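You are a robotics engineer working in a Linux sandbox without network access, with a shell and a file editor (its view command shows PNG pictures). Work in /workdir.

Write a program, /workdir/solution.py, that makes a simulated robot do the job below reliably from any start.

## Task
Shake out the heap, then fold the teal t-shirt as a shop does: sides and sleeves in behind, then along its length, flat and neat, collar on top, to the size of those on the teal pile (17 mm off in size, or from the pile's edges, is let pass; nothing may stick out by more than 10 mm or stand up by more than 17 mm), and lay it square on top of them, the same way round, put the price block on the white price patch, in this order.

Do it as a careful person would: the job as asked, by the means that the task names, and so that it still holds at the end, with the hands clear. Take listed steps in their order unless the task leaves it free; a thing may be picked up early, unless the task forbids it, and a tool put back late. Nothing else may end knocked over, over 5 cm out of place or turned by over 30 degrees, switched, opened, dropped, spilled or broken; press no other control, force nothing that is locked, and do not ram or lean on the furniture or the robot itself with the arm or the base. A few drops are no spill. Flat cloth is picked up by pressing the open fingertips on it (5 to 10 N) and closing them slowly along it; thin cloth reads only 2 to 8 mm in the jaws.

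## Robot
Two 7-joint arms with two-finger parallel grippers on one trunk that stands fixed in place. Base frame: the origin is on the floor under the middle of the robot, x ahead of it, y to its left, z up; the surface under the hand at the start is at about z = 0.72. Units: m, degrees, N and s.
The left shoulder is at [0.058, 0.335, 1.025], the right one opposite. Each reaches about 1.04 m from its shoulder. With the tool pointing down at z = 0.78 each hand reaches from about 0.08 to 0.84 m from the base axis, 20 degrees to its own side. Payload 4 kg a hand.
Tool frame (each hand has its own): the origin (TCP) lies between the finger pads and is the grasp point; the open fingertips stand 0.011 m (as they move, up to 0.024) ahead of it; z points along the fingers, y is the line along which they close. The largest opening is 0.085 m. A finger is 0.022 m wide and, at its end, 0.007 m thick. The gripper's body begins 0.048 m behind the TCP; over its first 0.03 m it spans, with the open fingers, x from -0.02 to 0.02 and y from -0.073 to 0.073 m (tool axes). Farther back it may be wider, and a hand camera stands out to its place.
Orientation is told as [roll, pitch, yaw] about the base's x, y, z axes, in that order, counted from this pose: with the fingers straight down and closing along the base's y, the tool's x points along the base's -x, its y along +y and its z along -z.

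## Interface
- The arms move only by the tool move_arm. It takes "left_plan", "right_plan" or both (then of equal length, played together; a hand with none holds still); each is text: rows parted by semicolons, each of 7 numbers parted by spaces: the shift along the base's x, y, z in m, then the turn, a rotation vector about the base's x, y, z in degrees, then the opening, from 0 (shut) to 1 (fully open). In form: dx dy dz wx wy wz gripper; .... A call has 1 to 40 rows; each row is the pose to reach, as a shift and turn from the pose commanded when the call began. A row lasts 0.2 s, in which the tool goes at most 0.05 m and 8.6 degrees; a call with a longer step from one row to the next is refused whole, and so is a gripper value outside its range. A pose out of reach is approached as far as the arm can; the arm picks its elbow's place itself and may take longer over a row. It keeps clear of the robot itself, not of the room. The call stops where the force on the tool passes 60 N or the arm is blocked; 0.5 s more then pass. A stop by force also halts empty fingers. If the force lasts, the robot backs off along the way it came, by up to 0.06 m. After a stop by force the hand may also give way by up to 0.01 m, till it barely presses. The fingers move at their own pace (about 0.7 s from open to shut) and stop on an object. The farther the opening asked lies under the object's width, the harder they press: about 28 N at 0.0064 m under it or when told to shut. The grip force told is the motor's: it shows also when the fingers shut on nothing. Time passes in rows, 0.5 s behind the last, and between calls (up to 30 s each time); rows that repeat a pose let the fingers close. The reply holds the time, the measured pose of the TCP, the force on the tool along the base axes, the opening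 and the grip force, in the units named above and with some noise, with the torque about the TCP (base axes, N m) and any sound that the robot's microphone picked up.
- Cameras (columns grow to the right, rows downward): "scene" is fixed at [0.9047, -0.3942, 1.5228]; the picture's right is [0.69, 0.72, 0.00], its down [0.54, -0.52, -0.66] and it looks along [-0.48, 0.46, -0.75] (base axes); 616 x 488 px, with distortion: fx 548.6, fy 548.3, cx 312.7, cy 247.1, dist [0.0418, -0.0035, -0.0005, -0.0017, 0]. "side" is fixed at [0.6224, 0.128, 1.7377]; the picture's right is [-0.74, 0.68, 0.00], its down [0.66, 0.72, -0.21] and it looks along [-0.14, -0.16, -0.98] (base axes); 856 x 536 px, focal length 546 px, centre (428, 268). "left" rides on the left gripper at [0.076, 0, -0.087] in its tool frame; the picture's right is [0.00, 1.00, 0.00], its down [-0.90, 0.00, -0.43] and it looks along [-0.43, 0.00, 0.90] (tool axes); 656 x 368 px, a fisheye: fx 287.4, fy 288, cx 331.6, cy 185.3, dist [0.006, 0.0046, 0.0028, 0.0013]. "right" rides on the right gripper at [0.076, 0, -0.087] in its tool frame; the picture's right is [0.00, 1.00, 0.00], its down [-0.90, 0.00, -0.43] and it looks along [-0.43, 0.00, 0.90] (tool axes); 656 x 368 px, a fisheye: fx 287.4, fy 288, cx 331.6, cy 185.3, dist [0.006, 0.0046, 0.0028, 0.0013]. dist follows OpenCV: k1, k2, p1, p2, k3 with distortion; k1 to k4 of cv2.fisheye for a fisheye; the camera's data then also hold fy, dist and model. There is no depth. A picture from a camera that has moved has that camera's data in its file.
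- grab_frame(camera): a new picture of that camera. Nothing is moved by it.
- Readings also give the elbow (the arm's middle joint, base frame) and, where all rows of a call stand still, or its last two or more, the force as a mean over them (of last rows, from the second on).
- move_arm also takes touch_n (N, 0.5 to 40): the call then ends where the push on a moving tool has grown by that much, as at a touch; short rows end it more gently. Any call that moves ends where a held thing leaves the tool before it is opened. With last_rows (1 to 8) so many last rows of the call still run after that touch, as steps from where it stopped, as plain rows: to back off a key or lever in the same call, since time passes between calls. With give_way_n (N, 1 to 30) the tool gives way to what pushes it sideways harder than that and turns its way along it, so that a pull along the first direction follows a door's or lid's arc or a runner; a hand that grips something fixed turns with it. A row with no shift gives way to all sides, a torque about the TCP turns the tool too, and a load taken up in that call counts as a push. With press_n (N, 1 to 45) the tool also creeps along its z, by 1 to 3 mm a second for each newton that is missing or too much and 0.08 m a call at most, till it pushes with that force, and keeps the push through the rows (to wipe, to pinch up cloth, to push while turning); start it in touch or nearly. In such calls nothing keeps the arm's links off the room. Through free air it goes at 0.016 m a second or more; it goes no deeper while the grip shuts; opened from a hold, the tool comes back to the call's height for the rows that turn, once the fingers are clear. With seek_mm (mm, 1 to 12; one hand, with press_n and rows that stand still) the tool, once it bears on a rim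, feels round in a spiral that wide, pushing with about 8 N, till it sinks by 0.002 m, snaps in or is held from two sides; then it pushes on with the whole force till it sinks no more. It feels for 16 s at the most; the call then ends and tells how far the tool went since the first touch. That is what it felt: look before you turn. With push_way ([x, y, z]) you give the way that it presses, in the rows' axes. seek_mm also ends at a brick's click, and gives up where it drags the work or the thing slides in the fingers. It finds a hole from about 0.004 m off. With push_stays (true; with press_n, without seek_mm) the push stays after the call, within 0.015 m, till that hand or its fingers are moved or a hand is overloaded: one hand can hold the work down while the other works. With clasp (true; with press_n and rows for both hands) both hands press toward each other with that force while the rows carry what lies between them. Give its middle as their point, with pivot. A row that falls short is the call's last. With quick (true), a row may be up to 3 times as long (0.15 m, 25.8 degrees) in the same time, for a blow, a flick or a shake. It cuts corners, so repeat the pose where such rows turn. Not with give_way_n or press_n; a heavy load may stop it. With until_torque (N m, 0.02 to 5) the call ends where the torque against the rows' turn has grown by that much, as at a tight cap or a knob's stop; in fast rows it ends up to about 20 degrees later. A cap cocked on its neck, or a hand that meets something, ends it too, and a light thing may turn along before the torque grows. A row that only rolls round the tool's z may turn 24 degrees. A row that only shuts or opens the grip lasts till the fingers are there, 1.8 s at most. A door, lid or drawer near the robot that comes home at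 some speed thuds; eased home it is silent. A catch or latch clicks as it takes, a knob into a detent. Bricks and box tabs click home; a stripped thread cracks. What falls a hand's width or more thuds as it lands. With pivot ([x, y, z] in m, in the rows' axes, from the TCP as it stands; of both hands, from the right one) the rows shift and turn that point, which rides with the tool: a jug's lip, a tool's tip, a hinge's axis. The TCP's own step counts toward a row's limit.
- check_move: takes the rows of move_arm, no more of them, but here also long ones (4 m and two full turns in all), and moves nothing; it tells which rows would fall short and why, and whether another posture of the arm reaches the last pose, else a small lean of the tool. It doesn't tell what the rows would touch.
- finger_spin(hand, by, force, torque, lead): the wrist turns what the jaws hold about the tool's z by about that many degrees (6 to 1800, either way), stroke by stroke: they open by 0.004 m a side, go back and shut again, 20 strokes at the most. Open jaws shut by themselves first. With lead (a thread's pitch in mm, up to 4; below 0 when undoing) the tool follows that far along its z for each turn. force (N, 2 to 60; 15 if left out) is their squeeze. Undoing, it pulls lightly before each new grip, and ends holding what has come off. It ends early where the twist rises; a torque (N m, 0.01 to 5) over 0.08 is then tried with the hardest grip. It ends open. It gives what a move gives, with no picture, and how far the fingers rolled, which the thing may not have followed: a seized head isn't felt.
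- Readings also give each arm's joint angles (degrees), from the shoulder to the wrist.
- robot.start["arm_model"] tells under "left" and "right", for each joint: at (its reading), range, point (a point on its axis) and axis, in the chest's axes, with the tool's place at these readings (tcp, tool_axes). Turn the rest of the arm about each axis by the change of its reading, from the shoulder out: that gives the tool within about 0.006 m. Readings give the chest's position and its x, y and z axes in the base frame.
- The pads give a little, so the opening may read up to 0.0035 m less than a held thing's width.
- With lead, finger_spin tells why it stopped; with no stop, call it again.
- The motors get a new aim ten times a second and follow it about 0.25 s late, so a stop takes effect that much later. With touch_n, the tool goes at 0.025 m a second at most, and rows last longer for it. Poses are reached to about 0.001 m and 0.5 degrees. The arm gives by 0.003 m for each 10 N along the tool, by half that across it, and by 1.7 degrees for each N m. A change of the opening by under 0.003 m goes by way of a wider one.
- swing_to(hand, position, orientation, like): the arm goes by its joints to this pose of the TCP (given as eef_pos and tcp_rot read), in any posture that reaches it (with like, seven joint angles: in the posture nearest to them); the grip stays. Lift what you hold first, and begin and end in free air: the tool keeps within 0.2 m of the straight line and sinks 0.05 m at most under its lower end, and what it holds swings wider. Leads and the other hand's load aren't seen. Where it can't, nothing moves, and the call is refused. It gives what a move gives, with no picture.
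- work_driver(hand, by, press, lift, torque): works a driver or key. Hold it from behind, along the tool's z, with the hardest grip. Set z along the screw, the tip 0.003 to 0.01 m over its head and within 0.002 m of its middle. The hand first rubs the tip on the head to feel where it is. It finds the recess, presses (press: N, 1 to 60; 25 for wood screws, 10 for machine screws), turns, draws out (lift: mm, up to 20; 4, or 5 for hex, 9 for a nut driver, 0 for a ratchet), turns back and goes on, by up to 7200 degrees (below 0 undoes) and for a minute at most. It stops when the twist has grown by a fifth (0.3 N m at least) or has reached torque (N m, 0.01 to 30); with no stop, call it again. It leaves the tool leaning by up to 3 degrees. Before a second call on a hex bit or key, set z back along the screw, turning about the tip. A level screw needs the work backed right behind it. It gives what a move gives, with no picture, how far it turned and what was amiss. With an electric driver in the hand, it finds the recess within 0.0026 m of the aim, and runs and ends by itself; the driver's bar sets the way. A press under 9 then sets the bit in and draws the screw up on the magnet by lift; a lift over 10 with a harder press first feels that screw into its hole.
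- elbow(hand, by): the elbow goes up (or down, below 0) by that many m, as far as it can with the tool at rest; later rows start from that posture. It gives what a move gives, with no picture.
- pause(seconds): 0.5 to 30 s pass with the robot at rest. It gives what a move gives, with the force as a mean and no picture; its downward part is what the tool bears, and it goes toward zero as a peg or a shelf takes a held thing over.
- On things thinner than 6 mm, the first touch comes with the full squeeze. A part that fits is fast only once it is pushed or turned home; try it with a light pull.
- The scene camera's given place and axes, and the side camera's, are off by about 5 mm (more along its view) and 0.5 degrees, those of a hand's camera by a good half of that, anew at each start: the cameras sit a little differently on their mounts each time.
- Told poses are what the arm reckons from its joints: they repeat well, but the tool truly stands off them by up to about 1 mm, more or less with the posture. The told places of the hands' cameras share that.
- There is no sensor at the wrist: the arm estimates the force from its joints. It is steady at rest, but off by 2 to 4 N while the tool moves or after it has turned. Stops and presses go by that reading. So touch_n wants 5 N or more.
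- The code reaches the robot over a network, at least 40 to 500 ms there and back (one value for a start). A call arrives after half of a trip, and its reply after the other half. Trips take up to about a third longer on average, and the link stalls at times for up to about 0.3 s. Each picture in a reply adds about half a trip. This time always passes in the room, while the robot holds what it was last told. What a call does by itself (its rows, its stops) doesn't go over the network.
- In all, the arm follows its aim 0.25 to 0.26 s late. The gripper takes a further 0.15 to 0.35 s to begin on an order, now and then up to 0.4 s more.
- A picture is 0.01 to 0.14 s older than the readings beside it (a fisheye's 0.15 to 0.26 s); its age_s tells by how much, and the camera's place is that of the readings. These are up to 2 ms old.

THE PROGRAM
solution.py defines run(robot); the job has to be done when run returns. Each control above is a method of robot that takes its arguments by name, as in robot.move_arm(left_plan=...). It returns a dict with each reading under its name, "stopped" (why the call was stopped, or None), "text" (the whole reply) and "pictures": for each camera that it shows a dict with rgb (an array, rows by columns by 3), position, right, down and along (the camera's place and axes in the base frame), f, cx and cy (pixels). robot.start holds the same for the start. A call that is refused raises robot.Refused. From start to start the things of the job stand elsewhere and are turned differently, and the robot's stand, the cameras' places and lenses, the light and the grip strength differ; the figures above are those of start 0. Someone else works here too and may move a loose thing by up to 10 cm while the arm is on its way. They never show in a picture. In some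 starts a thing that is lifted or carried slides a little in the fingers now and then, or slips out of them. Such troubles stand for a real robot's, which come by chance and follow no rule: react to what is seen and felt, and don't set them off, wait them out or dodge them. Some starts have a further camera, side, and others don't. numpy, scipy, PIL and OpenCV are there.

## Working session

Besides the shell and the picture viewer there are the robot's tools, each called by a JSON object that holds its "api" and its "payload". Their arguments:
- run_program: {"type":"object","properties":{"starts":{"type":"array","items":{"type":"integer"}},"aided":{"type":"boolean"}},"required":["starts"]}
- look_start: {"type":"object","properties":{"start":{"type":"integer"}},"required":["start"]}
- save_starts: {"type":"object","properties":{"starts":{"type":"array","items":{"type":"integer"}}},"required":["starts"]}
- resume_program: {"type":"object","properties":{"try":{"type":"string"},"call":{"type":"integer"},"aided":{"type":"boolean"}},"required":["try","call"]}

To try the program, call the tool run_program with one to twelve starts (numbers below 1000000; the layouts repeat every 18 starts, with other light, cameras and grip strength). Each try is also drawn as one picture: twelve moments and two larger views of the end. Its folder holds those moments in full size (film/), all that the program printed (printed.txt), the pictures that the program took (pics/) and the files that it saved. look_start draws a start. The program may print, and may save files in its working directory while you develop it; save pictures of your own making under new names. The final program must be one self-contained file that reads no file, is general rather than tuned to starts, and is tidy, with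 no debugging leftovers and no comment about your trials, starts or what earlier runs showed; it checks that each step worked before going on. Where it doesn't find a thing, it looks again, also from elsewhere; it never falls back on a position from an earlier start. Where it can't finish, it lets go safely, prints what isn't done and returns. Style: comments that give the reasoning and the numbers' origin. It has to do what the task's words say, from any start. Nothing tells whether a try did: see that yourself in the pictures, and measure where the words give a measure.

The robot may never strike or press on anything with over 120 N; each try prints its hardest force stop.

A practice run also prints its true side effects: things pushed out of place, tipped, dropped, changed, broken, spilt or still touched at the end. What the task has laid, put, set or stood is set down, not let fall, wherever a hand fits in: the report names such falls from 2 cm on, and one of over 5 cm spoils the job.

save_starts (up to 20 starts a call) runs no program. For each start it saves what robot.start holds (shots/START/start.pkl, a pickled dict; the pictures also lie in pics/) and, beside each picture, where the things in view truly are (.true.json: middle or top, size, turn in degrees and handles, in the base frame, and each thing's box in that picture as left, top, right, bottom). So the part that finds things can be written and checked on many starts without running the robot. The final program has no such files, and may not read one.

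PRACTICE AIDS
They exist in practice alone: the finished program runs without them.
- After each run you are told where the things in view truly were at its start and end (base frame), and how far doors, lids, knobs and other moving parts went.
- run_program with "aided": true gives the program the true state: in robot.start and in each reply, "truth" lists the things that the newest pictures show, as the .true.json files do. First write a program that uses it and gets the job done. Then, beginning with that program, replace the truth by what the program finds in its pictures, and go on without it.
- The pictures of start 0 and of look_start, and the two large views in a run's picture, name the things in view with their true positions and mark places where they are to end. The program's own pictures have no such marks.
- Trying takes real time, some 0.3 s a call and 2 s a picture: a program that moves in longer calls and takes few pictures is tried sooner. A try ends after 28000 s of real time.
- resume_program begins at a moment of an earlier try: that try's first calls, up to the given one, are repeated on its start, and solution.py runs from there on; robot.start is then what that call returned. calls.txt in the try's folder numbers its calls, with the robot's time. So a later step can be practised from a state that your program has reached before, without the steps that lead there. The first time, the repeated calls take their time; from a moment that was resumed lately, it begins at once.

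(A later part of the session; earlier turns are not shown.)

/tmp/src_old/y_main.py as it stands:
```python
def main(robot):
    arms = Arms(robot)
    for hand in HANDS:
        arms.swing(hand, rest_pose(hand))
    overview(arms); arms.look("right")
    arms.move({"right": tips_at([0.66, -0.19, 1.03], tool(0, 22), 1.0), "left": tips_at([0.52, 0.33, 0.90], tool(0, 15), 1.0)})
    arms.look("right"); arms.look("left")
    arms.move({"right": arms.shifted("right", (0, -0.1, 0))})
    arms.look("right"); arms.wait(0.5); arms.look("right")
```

```bash
cd /workdir && cat src/e_lay.py src/f_block.py src/y_main.py src/z_dev.py
```

```text
def abreast(frame, half, ahead, z, pitch, opening=0.0, leans=(16, 16)):
    """Poses for both hands side by side on a line across a frame, the jaws closing along it."""
    poses = {}
    for hand, least in zip(HANDS, leans):
        point = np.append(frame.world((ahead, SIDE[hand] * half)), z)
        for more in range(30):
            axes = tool(frame.angle + 90, -SIDE[hand] * (least + more), bank=-min(pitch + more, 75))
            poses[hand] = tips_at(point, axes, opening)
            if wrist_distance(hand, poses[hand]) < REACH:
                break
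        else:
            raise Setback("a place is out of the %s arm's reach" % hand)
    return poses


def stereo_pair(arms, place):
    """Two pictures of a place from above, 0.1 m apart, by the right hand's camera."""
    pictures = []
    for aside in (0.06, -0.04):
        arms.move({"right": tips_at([place[0] - 0.11, max(place[1], -0.27) + aside, 1.03], tool(0, 23), 1.0),
                   "left": aside_pose("left")})
        pictures.append(arms.look("right"))
    return pictures


class Pile:
    """The pile of folded shirts: its frame (from its middle toward the collar), its size and its top."""

    def __init__(self, arms):
        self.top = TABLE + 0.05
        self.locate(arms)
        spot = self.frame.world((-0.04, 0))
        arms.move({"right": tips_at([*spot, self.top + 0.03], tool(0, 15), 0.3)})
        arms.move({"right": arms.shifted("right", -0.06 * UP)}, speed=0.015, touch_n=6)
        if not arms.last["stopped"]:
            raise Setback("the pile is not to be felt where it is seen")
        self.top = arms.tips("right")[2]
        note("top", self.top)  # DEV
        arms.move({"right": arms.shifted("right", 0.1 * UP)})

    def locate(self, arms):
        for place in ([0.60, -0.21, 1.08], [0.66, -0.05, 1.1], [0.55, -0.3, 1.14]):
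            arms.move({"right": tips_at(place, tool(0, 23), 1.0), "left": aside_pose("left")})
            found = pile_outline([arms.look("right")], self.top - 0.015)
            found = found and pile_outline(stereo_pair(arms, found[0].origin), self.top - 0.015)
            if found:
                self.frame, self.size = found
                note("pile", self.frame.origin.round(3), round(self.frame.angle, 1), self.size.round(3))  # DEV
                return
        raise Setback("the pile is not to be seen")

    def hides(self, picture, z):
        """The part of the map at a height that the pile covers, as a camera sees it."""
        corners = self.frame.world((self.size / 2 + 0.012) * [(1, 1), (1, -1), (-1, -1), (-1, 1)])
        eye = np.asarray(picture["position"])
        shadow = eye[:2] + (corners - eye[:2]) * (eye[2] - z) / (eye[2] - self.top)
        return hull(np.vstack([corners, shadow]))


def cross_line(strip, pile):
    body, _ = strip.body()
    stations = np.linspace(0.18, 0.36, 10)
    slope, offset = np.polyfit(stations, [strip.edges(body, x).mean() for x in stations], 1)
    middle = Frame(body.world((0, offset)), body.angle + np.degrees(slope))
    fold = Frame(middle.world((middle.local(strip.rim)[:, 0].max() - pile.size[0] - 0.002, 0)), middle.angle)
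    half = np.ptp(strip.edges(fold, 0)) / 2 - 0.04
    note("fold", fold.origin.round(3), round(fold.angle, 1), round(half, 3))  # DEV
    return fold, half


def fold_onto_pile(arms, fold, half, pile):
    leans = (26, 14)
    grips = abreast(fold, half, 0, TABLE, 0, leans=leans)
    arms.move(abreast(fold, half + 0.06, -0.06, TABLE + 0.2, 0, 0.55, leans))
    pinch(arms, {h: (fold.world((0, SIDE[h] * half)), grips[h][1]) for h in HANDS}, 0.55)
    peel = ((0.02, 0.05, 5), (0.1, 0.10, 30), (0.2, 0.17, 45), (0.22, 0.24, 55), (0.2, 0.31, 55))
    arms.move(*(abreast(fold, half, x, TABLE + z, pitch, leans=leans) for x, z, pitch in peel), speed=0.15)
    arms.check_hold(*HANDS)
    near = Frame(pile.frame.world((0.012 - pile.size[0] / 2, 0)), pile.frame.angle)

    def at(x, z, pitch, opening=0.0, **pace):
        return {**abreast(near, half, x, pile.top + z, pitch, opening, (30, 4)), **pace}

    arms.move(at(0.225, 0.26, 68), at(0.225, 0.245, 68, rows=3))
    arms.check_hold(*HANDS)
    arms.move(at(0.22, 0.195, 64), at(0.13, 0.10, 48), at(0.04, 0.035, 45), at(0.014, 0.008, 45), speed=0.15)
    arms.move(at(0.011, 0.013, 45, 0.3, rows=2), at(0.008, 0.016, 45, 0.3, rows=2), at(-0.03, 0.018, 45, 0.3, rows=4),
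              at(-0.045, 0.12, 45, 0.3), {"left": reach("left", np.array([0.62, 0.1, 0.95]), 1.0, 50)})


def pat(arms, pile, places):
    """Presses the folded shirt flat at these places."""
    steps = []
    for place in places:
        axes = reach("right", np.append(place, pile.top), 0.15, 15, pile.frame.angle, -10)[1]
        steps += [{"right": tips_at([*place, pile.top + z], axes, 0.15)} for z in (0.06, 0.02, 0.003, 0.003, 0.06)]
    arms.move(*steps)


def stack_shirt(arms):
    pile = Pile(arms)
    strip = fold_sides(arms, shake_out(arms, pile), pile)
    pile.locate(arms)
    fold_onto_pile(arms, *cross_line(strip, pile), pile)
    stereo_pair(arms, pile.frame.origin)
    pat(arms, pile, pile.frame.world([(s * x, s * 0.06) for s in (1, -1) for x in (-0.08, -0.025, 0.025, 0.08)]))
    stereo_pair(arms, pile.frame.origin)


BLOCK_SIZE = np.array([0.05, 0.03])
BLOCK_HEIGHT = 0.03
PATCH_SIZE = np.array([0.09, 0.07])
BOARD = 0.009


def search(arms, z, size, views):
    """Looks for a white rectangle from one (hand, place) after another."""
    for hand, place in views:
        arms.move({hand: tips_at(place, tool(0, 20), 1.0), OTHER[hand]: aside_pose(OTHER[hand])})
        frame = white_label(arms.look(hand), z, size)
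        if frame:
            note("label", size, frame.origin.round(3), round(frame.angle))  # DEV
            return frame
    return None


def close_view(hand, place):
    return hand, [place[0] - 0.06, np.clip(place[1], -0.3, 0.34), 0.92]


def find_block(arms, hand=None, near=None):
    views = [("left", [0.57, 0.25, 1.1]), ("right", [0.57, -0.15, 1.1]), ("left", [0.48, 0.33, 1.0]),
             ("right", [0.5, 0.0, 1.0]), ("left", [0.68, 0.2, 1.05])]
    block = search(arms, TABLE + BLOCK_HEIGHT, BLOCK_SIZE, ([close_view(hand, near)] if hand else []) + views)
    if not block:
        raise Setback("the price block is not to be seen")
    return block


def move_block(arms, hand, block, goal, floor=0.0):
    """Carries the block low over the table and sets it down by touch, its long side along the goal's frame."""
    across, lean = (0, -10) if hand == "left" else (90, 15)
    width = BLOCK_SIZE[1 if hand == "left" else 0]

    def at(frame, height, opening):
        return {hand: (above(frame.origin, height), tool(wrap(frame.angle + 90, 180) - 90 + across, lean), opening)}

    grip = 0.03
    arms.move(at(block, 0.12, 1.0), at(block, grip, 1.0), at(block, grip, 0.0))
    if abs(arms.width(hand) - width) > 0.006:
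        raise Setback("the %s hand has missed the price block" % hand)
    arms.move(at(block, grip + floor + 0.009, 0.0), at(goal, grip + floor + 0.009, 0.0), speed=0.15)
    arms.check_hold(hand)
    arms.move(at(goal, grip + floor - 0.004, 0.0), speed=0.012, touch_n=6)
    arms.move({hand: arms.shifted(hand, opening=0.9)}, {hand: arms.shifted(hand, 0.12 * UP, 0.9)})


def place_block(arms):
    block = find_block(arms)
    block = find_block(arms, "left", block.origin)
    move_block(arms, "left", block, Frame((0.58, 0.03), 90))
    patch = search(arms, TABLE + BOARD, PATCH_SIZE, [("right", [0.53, -0.23, 0.98])])
    block = find_block(arms, "right", (0.58, 0.03))
    move_block(arms, "right", block, patch, BOARD)
    find_block(arms, "right", patch.origin)


def main(robot):
    arms = Arms(robot)
    for hand in HANDS:
        arms.swing(hand, rest_pose(hand))
    stack_shirt(arms)
    place_block(arms)
    arms.move({h: rest_pose(h) for h in HANDS})
import time, builtins, os
T0 = time.time()
def note(*a):
    with open('log.txt','a') as f: builtins.print(*a,file=f)
def variant(robot,n):
    if 'VARIANT' in os.environ: return int(os.environ['VARIANT'])%n
    return int(round(robot.start['left_eef_pos'][0]*1e4)+round(robot.start['right_eef_pos'][1]*1e4))%n
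class Spy:
    def __init__(s,robot): s.r=robot; s.start=robot.start; s.Refused=robot.Refused; s.n=0
    def __getattr__(s,name):
        f=getattr(s.r,name)
        def call(**k):
            import traceback
            who='/'.join(fr.name for fr in traceback.extract_stack()[:-1] if fr.name in globals() and fr.name not in ('run','main'))
            r=f(**k); s.n+=1
            if name=='grab_frame':
                t=[o for o in r.get('truth') or [] if o['name']=='teal t-shirt']
                note('#%d look %s %s'%(s.n,k['camera'],who),*[(o['own_corners'],'neck',o['neck'],'top',o['top_z'],'open',o['lies_open']) for o in t])
            elif name!='check_move':
                note('#%d %s %s real %.0f t %.1f'%(s.n,name[:5],who,time.time()-T0,r['t']),'STOP '+str(r['stopped']) if r['stopped'] else '',
                  *['| %s %s w%.1f g%.0f F%s'%(h[0],np.round(r[h+'_eef_pos'],3).tolist(),r[h+'_width']*1e3,r[h+'_gripper_force'],np.round(r[h+'_force']).astype(int).tolist()) for h in HANDS],'@',*[(r[h+'_elbow'],r[h+'_joint angles']) for h in HANDS])
                if r['stopped']: note(r['text'][:300])
            return r
        return call
def run(robot):
    import traceback,warnings; warnings.simplefilter('ignore')
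    try: main(Spy(robot))
    except Exception as e: note(traceback.format_exc()); builtins.print('ERR',repr(e)[:200])
def report(c):
    try:
        fr,L=c.body(); note('body',round(c.print_share,2),fr.origin.round(3),round(fr.angle,1),round(L,3),fr.local(c.print_place).round(3)[0],[(c.edges(fr,x)*1000).round().astype(int).tolist() for x in (0.04,0.1,0.18,0.27,0.355)])
    except Setback as e: note('body',e)
```

```bash
cd /workdir && cat dev/mock.py; cat dev/sl.sh; cat dev/ov.py; cat dev/pm.py; cat dev/exp.sh dev/var.sh; ls dev runs; nproc; cat /tmp/m2.py
```

```text
import sys; sys.path.insert(0,'/workdir/dev')
from kin import *
import json,runpy,os
def spheres(h,q,w=0.5):
    p,R,P,A=fk(h,q); S=[]
    for a,b,r in ((P[1],P[3],0.05),(P[3],P[5],0.047),(P[5],p-0.11*R[:,2],0.044)):
        for t in np.linspace(0,1,12): S.append([*(a*(1-t)+b*t),r])
    for l,r in (([0.076,0,-0.1],0.028),([0.06,0.03,-0.17],0.02),([0.06,-0.03,-0.17],0.02),([0,0.04+0.013*w,-0.065],0.022),([0,-0.04-0.013*w,-0.065],0.022),([0,0.005+0.042*w,0.005],0.013),([0,-0.005-0.042*w,0.005],0.013),([0,0.015+0.04*w,-0.025],0.016),([0,-0.015-0.04*w,-0.025],0.016)):
        S.append([*(p+R@l),r])
    return np.array(S)
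def gap(A,B): return (np.linalg.norm(A[:,None,:3]-B[None,:,:3],axis=2)-A[:,None,3]-B[None,:,3]).min()
class Mock:
    class Refused(Exception): pass
    def __init__(s,n=3,verbose=False):
        s.start=pickle.load(open(f'/workdir/shots/{n}/start.pkl','rb')); s.start['truth']=json.load(open(f'/workdir/shots/{n}/pics/000_side.true.json'))['things']
        s.q={h:np.array(s.start[h+'_joint angles']) for h in HANDS}; s.g={h:1 for h in HANDS}; s.t=0; s.n=0; s.verbose=verbose
    def reply(s):
        s.n+=1; r=dict(s.start); r['t']=s.t
        for h in HANDS:
            p,R,P,A=fk(h,s.q[h]); r[h+'_eef_pos']=p.round(4).tolist(); r[h+'_tcp_rot']=Rot.from_matrix(R@R0.T).as_euler('xyz',degrees=True).round(1).tolist()
            r[h+'_joint angles']=s.q[h].round(1).tolist(); r[h+'_width']=max(0.003,s.g[h]*0.085); r[h+'_elbow']=P[3].round(3).tolist()
        return r
    def grab_frame(s,camera): return s.reply()
    def pause(s,seconds): s.t+=seconds; return s.reply()
    def elbow(s,hand,by): return s.reply()
    def swing_to(s,hand,position,orientation,like):
        s.q[hand]=solve(hand,like,np.array(position),rpy(*orientation)); s.t+=5; return s.reply()
    def move_arm(s,left_plan=None,right_plan=None,**kw):
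        rows={h:np.array([[float(v) for v in r.split()] for r in t.split(';')]) for h,t in zip(HANDS,(left_plan,right_plan)) if t}
        N=len(next(iter(rows.values()))); assert all(len(r)==N for r in rows.values()) and N<=40
        z={h:fk(h,s.q[h])[:2] for h in HANDS}; w={}; k=3 if kw.get('quick') else 1
        def note(key,v,lim):
            if v<lim: w[key]=round(float(min(w.get(key,9e9),v)),3)
        for i in range(N):
            for h,r in rows.items():
                pr=r[i-1] if i else np.zeros(7)
                assert np.linalg.norm(r[i,:3]-pr[:3])<=0.05*k and np.degrees((Rot.from_rotvec(r[i,3:6],degrees=True)*Rot.from_rotvec(pr[3:6],degrees=True).inv()).magnitude())<=8.6*k,'long step'
                p=z[h][0]+r[i,:3]; q=solve(h,s.q[h],p,Rot.from_rotvec(r[i,3:6],degrees=True).as_matrix()@z[h][1]); s.g[h]=r[i,6]
                note(h+' jump',-np.abs(q-s.q[h]).max(),-20*k); s.q[h]=q
                note(h+' short',-np.linalg.norm(fk(h,q)[0]-p),-0.002); lim=np.array(AM[h]['range']); m=np.minimum(q-lim[:,0],lim[:,1]-q)
                note(h+' joint%d'%(m.argmin()+1),m.min(),5)
            L,Rr=(spheres(h,s.q[h],s.g[h]) for h in HANDS)
            note('arms',gap(L,Rr),0.04); note('wall',(0.505-L[:,1]-L[:,3]).min(),0.03)
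            note('post',(np.hypot(np.maximum(0,0.745-Rr[:,0]),np.maximum(0,Rr[:,1]+0.405))-Rr[:,3]).min(),0.03)
        s.t+=0.2*N+0.5; s.trace=getattr(s,'trace',[])+['%d:%.1f/%.1f'%(s.n+1,s.g['left'],s.g['right'])]
        import traceback
        if w or s.verbose: builtins.print('call',s.n+1,[f'{f.name}:{f.lineno}' for f in traceback.extract_stack()[-5:-3]],'rows',N,w,{h:s.q[h].round().astype(int).tolist() for h in rows})
        return s.reply()
if __name__=='__main__':
    import warnings; warnings.simplefilter('ignore')
    os.makedirs('/tmp/mock',exist_ok=True); os.chdir('/tmp/mock'); open('log.txt','w'); m=Mock(int(sys.argv[1]) if len(sys.argv)>1 else 3)
    g={'__name__':'sol'}; exec(compile(open('/workdir/solution.py').read(),'solution.py','exec'),g)
    if os.environ.get("RESUME"):
        a=g["Arms"](m); [a.swing(h,g["rest_pose"](h)) for h in HANDS]; m.start=m.reply(); m.n=0; m.t=0
    if len(sys.argv)>2: exec(open(sys.argv[2]).read(),g)
    g.get('main',g['run'])(m); builtins.print('mock ok, t',m.t,'calls',m.n,*[t for i,t in enumerate(m.trace) if not i or t.split(':')[1]!=m.trace[i-1].split(':')[1]])
#!/bin/bash
# short log
for d in "$@"; do echo "== $d"; grep -av "^#" $d/log.txt | grep -av "^t:\|^left_\|^right_\|^  \|^Trace\|^tip\|^label\|^$" | cut -c1-170 | tr '\n' '|' | sed 's/|cloth/\ncloth/g; s/|body/\nbody/g' | sed -E 's/([0-9]\.[0-9]{3})[0-9]+/\1/g'; echo; done
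import sys,glob,re,json,subprocess
# ov.py run_start [filter] : pictures in the order of the looks in the log
def looks(d):
    P=[p for p in sorted(glob.glob(d+'/pics/*.png')) if not p.split('/')[-1].startswith('000')]
    L=[l for l in open(d+'/log.txt') if re.match(r'#\d+ look',l)]
    return list(zip(L,P[len(P)-len(L):]))
if __name__=='__main__':
    f=sys.argv[1]
    for n in sys.argv[2:]:
        n,_,sl=n.partition(':')
        for d in sorted(glob.glob('runs/'+n),key=lambda s:int(s.split('start')[1])):
            P=[p for l,p in looks(d) if re.search(f,l.split('(')[0])]
            if sl:
                try: P=eval('P[%s]'%sl)
                except IndexError: P=[]
            print(*([P] if isinstance(P,str) else P))
import sys,glob,re,json; sys.path.insert(0,'/workdir/dev')
from cam import load
from ov import looks
exec(open('/workdir/src/a_motion.py').read()+open('/workdir/src/b_see.py').read())
# pm.py run... : the last stereo pair of each run in the pile's frame, with the pile's true outline (red) and 17 mm round it
o=[]
for a in sys.argv[1:]:
  a,_,k=a.partition(':')
  for d in sorted(glob.glob('runs/'+a+('' if 'start' in a else '*')),key=lambda s:int(s.split('start')[1])):
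    log=open(d+'/log.txt').read()
    if 'fold_onto_pile' not in log and '/pat' not in log and ' pat' not in log: continue
    P=[p for l,p in looks(d) if 'stereo_pair' in l]; P=P[:len(P)+2*int(k or 0)][-2:]; pics=[load(p) for p in P]
    m=re.findall(r'pile \[ *([-\d.]+) +([-\d.]+) *\] ([-\d.]+)',log)[-1]; fr=Frame((float(m[0]),float(m[1])),float(m[2]))
    z=0.771+0.010; g=patch_of(fr,0.29,0.26)
    V=[sample(p,level(MAP,z)) for p in pics]; M=[max(teal_parts(v),key=lambda m:at_places(m*1.0,g).sum()) for v in V]; c=Cloth(V[0],M[0]&M[1]); rim=fr.local(c.rim)
    top=re.findall(r"'top', ([\d.]+)",log)
    print(d[5:],'ends',(np.array([rim[:,0].min(),rim[:,0].max()])*1000).round(),'edges',[(c.edges(fr,x)*1000).round().astype(int).tolist() for x in (-0.08,-0.03,0.03,0.06,0.085)],'W',round(np.ptp(rim[:,1])*1000),'print',(fr.local(c.print_place)*1000).round() if c.print_share else '','top',top[-1:] )
    im=np.mean([sample(p,level(g,z+0.008)) for p in pics[:1]],0); im[:,:130]=sample(pics[1],level(g,z+0.008))[:,:130]; im=np.clip(im*150/np.median(im[...,1]),0,255).astype(np.uint8)[::-1,::-1,::-1].copy()
    cv2.rectangle(im,(130-94,145-114),(130+94,145+114),(0,0,255),1)
    H=relief(pics,g,np.arange(0.75,0.83,0.001))[::-1,::-1]-0.771; h=cv2.applyColorMap(np.clip((H+0.005)/0.055*255,0,255).astype(np.uint8),cv2.COLORMAP_TURBO); h[at_places(c.mask*1.0,g)[::-1,::-1]<0.5]=0
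    im=cv2.resize(im,None,fx=1.25,fy=1.25,interpolation=cv2.INTER_CUBIC); h=cv2.resize(h,(150,167)); h=np.pad(h,((0,im.shape[0]-167),(0,0),(0,0))); cv2.putText(h,d[5:].replace('start',''),(2,200),0,0.55,(255,255,255)); o.append(np.hstack([im,h]))
n=min(4,len(o)); o+=[o[0]*0]*(-len(o)%n)
cv2.imwrite('/workdir/pics/m.png',np.vstack([np.hstack(o[i:i+n]) for i in range(0,len(o),n)]))
#!/bin/bash
# exp.sh file : solution.py with this main instead of y_main
cd /workdir; cat src/[a-x]_*.py $1 src/z_dev.py > solution.py
#!/bin/bash
cd /workdir; (echo "V = dict($2)"; cat $1) > /tmp/mv.py; dev/exp.sh /tmp/mv.py
dev:
base.py
cam.py
cv.sh
e1.py
e2.py
e3.py
e4.py
e5.py
e6.py
exp.sh
kin.py
lg.sh
mock.py
mont.py
ov.py
pk.py
pm.py
pv.py
sl.sh
st.py
sv.py
t28.py
tfit.py
tv.py
var.sh
vis.py
x1.py

runs:
003_start3
004_start3
005_start11
005_start13
005_start2
005_start3
006_start0
006_start1
006_start11
006_start13
006_start2
006_start3
006_start6
006_start8
007_start0
007_start11
007_start13
007_start2
007_start3
007_start6
008_start0
009_start0
010_start0
011_start0
012_start0
013_start0
014_start0
014_start1
014_start13
014_start15
014_start2
014_start3
014_start4
014_start5
014_start6
014_start7
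014_start8
014_start9
015_start0
015_start1
015_start13
015_start2
015_start3
015_start4
015_start6
015_start8
016_start0
017_start0
018_start0
019_start0
020_start0
021_start0
022_start0
023_start0
024_start0
025_start0
026_start0
027_start0
028_start1
028_start10
028_start12
028_start14
028_start17
028_start2
028_start5
028_start7
029_start1
029_start10
029_start13
029_start14
029_start2
029_start4
029_start5
029_start7
030_start0
031_start0
032_start0
033_start0
034_start0
2
def main(robot):
    arms = Arms(robot)
    pile = Pile.__new__(Pile); pile.top = 0.769; pile.frame = Frame((0.748, -0.253), 0.8); pile.size = np.array([0.228, 0.184])
    note("pile [0.748 -0.253] 0.8 fold_onto_pile", V)
    fold, half = Frame((0.703, 0.131), 3.0), 0.089 - V.get("inset", 0.04)
    leans = V.get("pinch", (26, 14))
    grips = abreast(fold, half, 0, TABLE, 0, leans=leans)
    arms.move(abreast(fold, half + 0.06, -0.06, TABLE + 0.2, 0, 0.55, leans))
    pinch(arms, {h: (fold.world((0, SIDE[h] * half)), grips[h][1]) for h in HANDS}, V.get("open", 0.55))
    peel = V.get("peel", ((0.02, 0.05, 5), (0.1, 0.10, 30), (0.2, 0.17, 45), (0.22, 0.24, 55), (0.2, 0.31, 55)))
    near = Frame(pile.frame.world((0.012 - pile.size[0] / 2, 0)), pile.frame.angle)
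    def at(x, z, pitch, opening=0.0, leans=V["leans"], **pace):
        return {**abreast(near, half, x, pile.top + z, pitch, opening, leans), **pace}
    arms.move(*(abreast(fold, half, x, TABLE + z, pitch, leans=leans) for x, z, pitch in peel),
              at(0.225, 0.26, 68, speed=0.24), at(0.225, 0.245, 68, rows=3), speed=0.15)
    if V.get("look"): arms.look("left")
    arms.move(*(at(*p) for p in V.get("lay", ((0.22, 0.195, 64), (0.13, 0.10, 48), (0.04, 0.035, 45), (0.014, 0.008, 45)))), speed=0.15)
    arms.move(at(0.011, 0.013, 45, 0.3, rows=2), at(0.008, 0.016, 45, 0.3, rows=2), at(-0.03, 0.018, 45, 0.3, rows=4), at(-0.045, 0.1, 45, 0.3))
    if V.get("squeeze"):
        def by(x, gap, z): return abreast(pile.frame, gap, x, pile.top + z, 55, 0.0, (30, 0))
        for x in V["squeeze"]:
            arms.move(by(x, 0.125, 0.07), by(x, 0.125, 0.008), {**by(x, 0.078, 0.008), "rows": 4}, by(x, 0.078, 0.008), by(x, 0.12, 0.008), by(x, 0.12, 0.07))
    arms.move({"left": reach("left", np.array([0.62, 0.1, 0.95]), 1.0, 50)})
    stereo_pair(arms, pile.frame.origin)
    if V.get("pat"):
        pat(arms, pile, pile.frame.world([(s * x, s * 0.06) for s in (1, -1) for x in (-0.08, -0.025, 0.025, 0.08)]))
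        stereo_pair(arms, pile.frame.origin)
```

```bash
cd /workdir && dev/sl.sh runs/029_start4 runs/029_start5 | cut -c1-220; ls runs/029_start4 runs/029_start4/pics | head -80
```

```text
== runs/029_start4
pile [ 0.769 -0.227] 7.4 [0.228 0.184]|top 0.768
cloth 29342 0.02|fit [ 0.615 -0.147] 60 0.55|span 0.457
cloth 99471 0.89|fit [0.526 0.089] 14 0.65
cloth 121903 0.93|open? [0.519 0.113] -2.3 0.44 [0.302 0.297 0.292]
body 0.93 [0.519 0.113] -2.3 0.44 0.279 [[149, -153], [149, -148], [147, -143], [156, -154], [137, -138]]
body 0.97 [0.529 0.088] 8.0 0.445 0.275 [[127, -114], [113, -118], [97, -127], [79, -169], [67, -132]]|first [0.08  0.082]
body 1.01 [0.526 0.119] -0.6 0.442 0.281 [[87, -92], [87, -86], [85, -81], [81, -86], [74, -92]]|pile [ 0.769 -0.227] 7.4 [0.229 0.184]|fold [0.713 0.119] -4.4 0.043|
== runs/029_start5
pile [ 0.745 -0.251] 2.9 [0.224 0.182]|top 0.767
cloth 26706 0.0|fit [ 0.509 -0.112] 50 0.54|span 0.406
cloth 82320 0.18|fit [0.496 0.032] 33 0.89
cloth 118318 0.93|open? [0.524 0.124] -5.9 0.433 [0.308 0.296 0.282]|fit [0.522 0.135] -6 0.93
cloth 114408 0.88|fit [0.526 0.119] -7 0.7
cloth 108926 0.66|fit [ 0.561 -0.136] 55 0.49|span 0.486
cloth 98860 0.0|fit [0.535 0.067] 21 0.99|span 0.495
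cloth 102480 0.89|fit [0.513 0.089] 16 0.97
cloth 129101 0.92|open? [0.526 0.118] -4.5 0.443 [0.317 0.312 0.307]
body 0.92 [0.526 0.118] -4.5 0.443 0.273 [[155, -161], [157, -155], [158, -148], [165, -169], [150, -135]]
body 0.97 [0.533 0.077] 7.5 0.446 0.273 [[127, -114], [117, -123], [96, -133], [76, -187], [58, -131]]|first [0.074 0.078]
body 0.92 [0.52  0.102] -0.6 0.432 0.277 [[84, -89], [85, -84], [78, -86], [72, -92], [61, -106]]|pile [ 0.746 -0.25 ] 2.4 [0.225 0.183]|fold [0.702 0.098] -7.4 0.043|
runs/029_start4:
calls.txt
film
film.png
log.txt
pics
printed.txt
solution.py

runs/029_start4/pics:
000_left.json
000_left.png
000_right.json
000_right.png
000_scene.json
000_scene.png
000_side.json
000_side.png
007_right.json
007_right.png
011_right.json
011_right.png
014_right.json
014_right.png
022_left.json
022_left.png
030_right.json
030_right.png
034_right.json
034_right.png
037_right.json
037_right.png
048_left.json
048_left.png
060_left.json
060_left.png
070_left.json
070_left.png
081_right.json
081_right.png
084_right.json
084_right.png
088_right.json
088_right.png
091_right.json
091_right.png
094_right.json
094_right.png
106_right.json
106_right.png
109_right.json
109_right.png
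115_right.json
115_right.png
118_right.json
118_right.png
122_left.json
122_left.png
125_left.json
125_left.png
133_right.json
133_right.png
136_right.json
136_right.png
144_right.json
144_right.png
147_left.json
147_left.png
151_right.json
151_right.png
154_left.json
154_left.png
157_right.json
157_right.png
160_left.json
160_left.png
```

```bash
cd /workdir && cat runs/029_start4/printed.txt | head -60; python3 dev/pm.py 029; grep -a "look" runs/029_start4/log.txt | cut -c1-260 | tail -12; cat shots/3/pics/000_side.true.json | head -120 | tr -d ' \n' | cut -c1-3000
```

```text
029_start4 ends [-110.  122.] edges [[81, -94], [90, -97], [96, -102], [99, -104], [97, -104]] W 203 print [-22.  -0.] top ['0.806']
029_start5 ends [-110.  119.] edges [[84, -89], [86, -97], [91, -101], [93, -104], [91, -104]] W 197 print [-9.  7.] top ['0.8']
029_start13 ends [-110.  129.] edges [[80, -88], [81, -101], [90, -115], [100, -121], [103, -122]] W 225 print [-19. -12.] top ['0.806']
#90 look right stack_shirt/stereo_pair ([[0.874, -0.162, 0.782], [0.879, -0.271, 0.781], [0.831, -0.189, 0.785], [0.812, -0.26, 0.778]], 'neck', [0.865, -0.191, 0.782], 'top', 0.806, 'open', 0.28)
#93 look right stack_shirt/stereo_pair ([[0.874, -0.162, 0.782], [0.879, -0.271, 0.781], [0.831, -0.189, 0.785], [0.812, -0.26, 0.778]], 'neck', [0.865, -0.191, 0.782], 'top', 0.806, 'open', 0.28)
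#96 look left place_block/find_block/search ([[0.874, -0.162, 0.782], [0.879, -0.271, 0.781], [0.831, -0.189, 0.785], [0.812, -0.26, 0.778]], 'neck', [0.865, -0.191, 0.782], 'top', 0.806, 'open', 0.28)
#99 look left place_block/find_block/search ([[0.874, -0.162, 0.782], [0.879, -0.271, 0.781], [0.831, -0.189, 0.785], [0.812, -0.26, 0.778]], 'neck', [0.865, -0.191, 0.782], 'top', 0.806, 'open', 0.28)
#106 look right place_block/search ([[0.874, -0.162, 0.782], [0.879, -0.271, 0.781], [0.831, -0.189, 0.785], [0.812, -0.26, 0.778]], 'neck', [0.865, -0.191, 0.782], 'top', 0.806, 'open', 0.28)
#109 look right place_block/find_block/search ([[0.874, -0.162, 0.782], [0.879, -0.271, 0.781], [0.831, -0.189, 0.785], [0.812, -0.26, 0.778]], 'neck', [0.865, -0.191, 0.782], 'top', 0.806, 'open', 0.28)
#116 look right place_block/find_block/search ([[0.874, -0.162, 0.782], [0.879, -0.271, 0.781], [0.831, -0.189, 0.785], [0.812, -0.26, 0.778]], 'neck', [0.865, -0.191, 0.782], 'top', 0.806, 'open', 0.28)
#119 look left place_block/find_block/search ([[0.874, -0.162, 0.782], [0.879, -0.271, 0.781], [0.831, -0.189, 0.785], [0.812, -0.26, 0.778]], 'neck', [0.865, -0.191, 0.782], 'top', 0.806, 'open', 0.28)
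#122 look right place_block/find_block/search ([[0.874, -0.162, 0.782], [0.879, -0.271, 0.781], [0.831, -0.189, 0.785], [0.812, -0.26, 0.778]], 'neck', [0.865, -0.191, 0.782], 'top', 0.806, 'open', 0.28)
#125 look left place_block/find_block/search ([[0.874, -0.162, 0.782], [0.879, -0.271, 0.781], [0.831, -0.189, 0.785], [0.812, -0.26, 0.778]], 'neck', [0.865, -0.191, 0.782], 'top', 0.806, 'open', 0.28)
#128 look right place_block/find_block/search ([[0.874, -0.162, 0.782], [0.879, -0.271, 0.781], [0.831, -0.189, 0.785], [0.812, -0.26, 0.778]], 'neck', [0.865, -0.191, 0.782], 'top', 0.806, 'open', 0.28)
#131 look left place_block/find_block/search ([[0.874, -0.162, 0.782], [0.879, -0.271, 0.781], [0.831, -0.189, 0.785], [0.812, -0.26, 0.778]], 'neck', [0.865, -0.191, 0.782], 'top', 0.806, 'open', 0.28)
{"time_s":0.0,"things":[{"name":"tealt-shirt","centre":[0.745,0.146,0.752],"corners":[[0.793,0.029,0.728],[0.843,0.102,0.722],[0.674,0.246,0.724],[0.644,0.198,0.723]],"top_z":0.831,"own_corners":[[0.666,0.142,0.721],[0.738,0.151,0.721],[0.794,0.048,0.721],[0.69,0.223,0.721]],"lies_open":0.2,"neck":[0.829,0.124,0.725],"box":[500,186,598,281]},{"name":"priceblock","centre":[0.546,0.348,0.735],"size":[0.05,0.03,0.03],"yaw":-123.0,"tilt":0,"foot_top_z":[0.72,0.75],"box":[442,129,465,157]},{"name":"whitepricepatch","top":[0.595,-0.251,0.729],"size":[0.09,0.07],"yaw":-90.0}]}
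```

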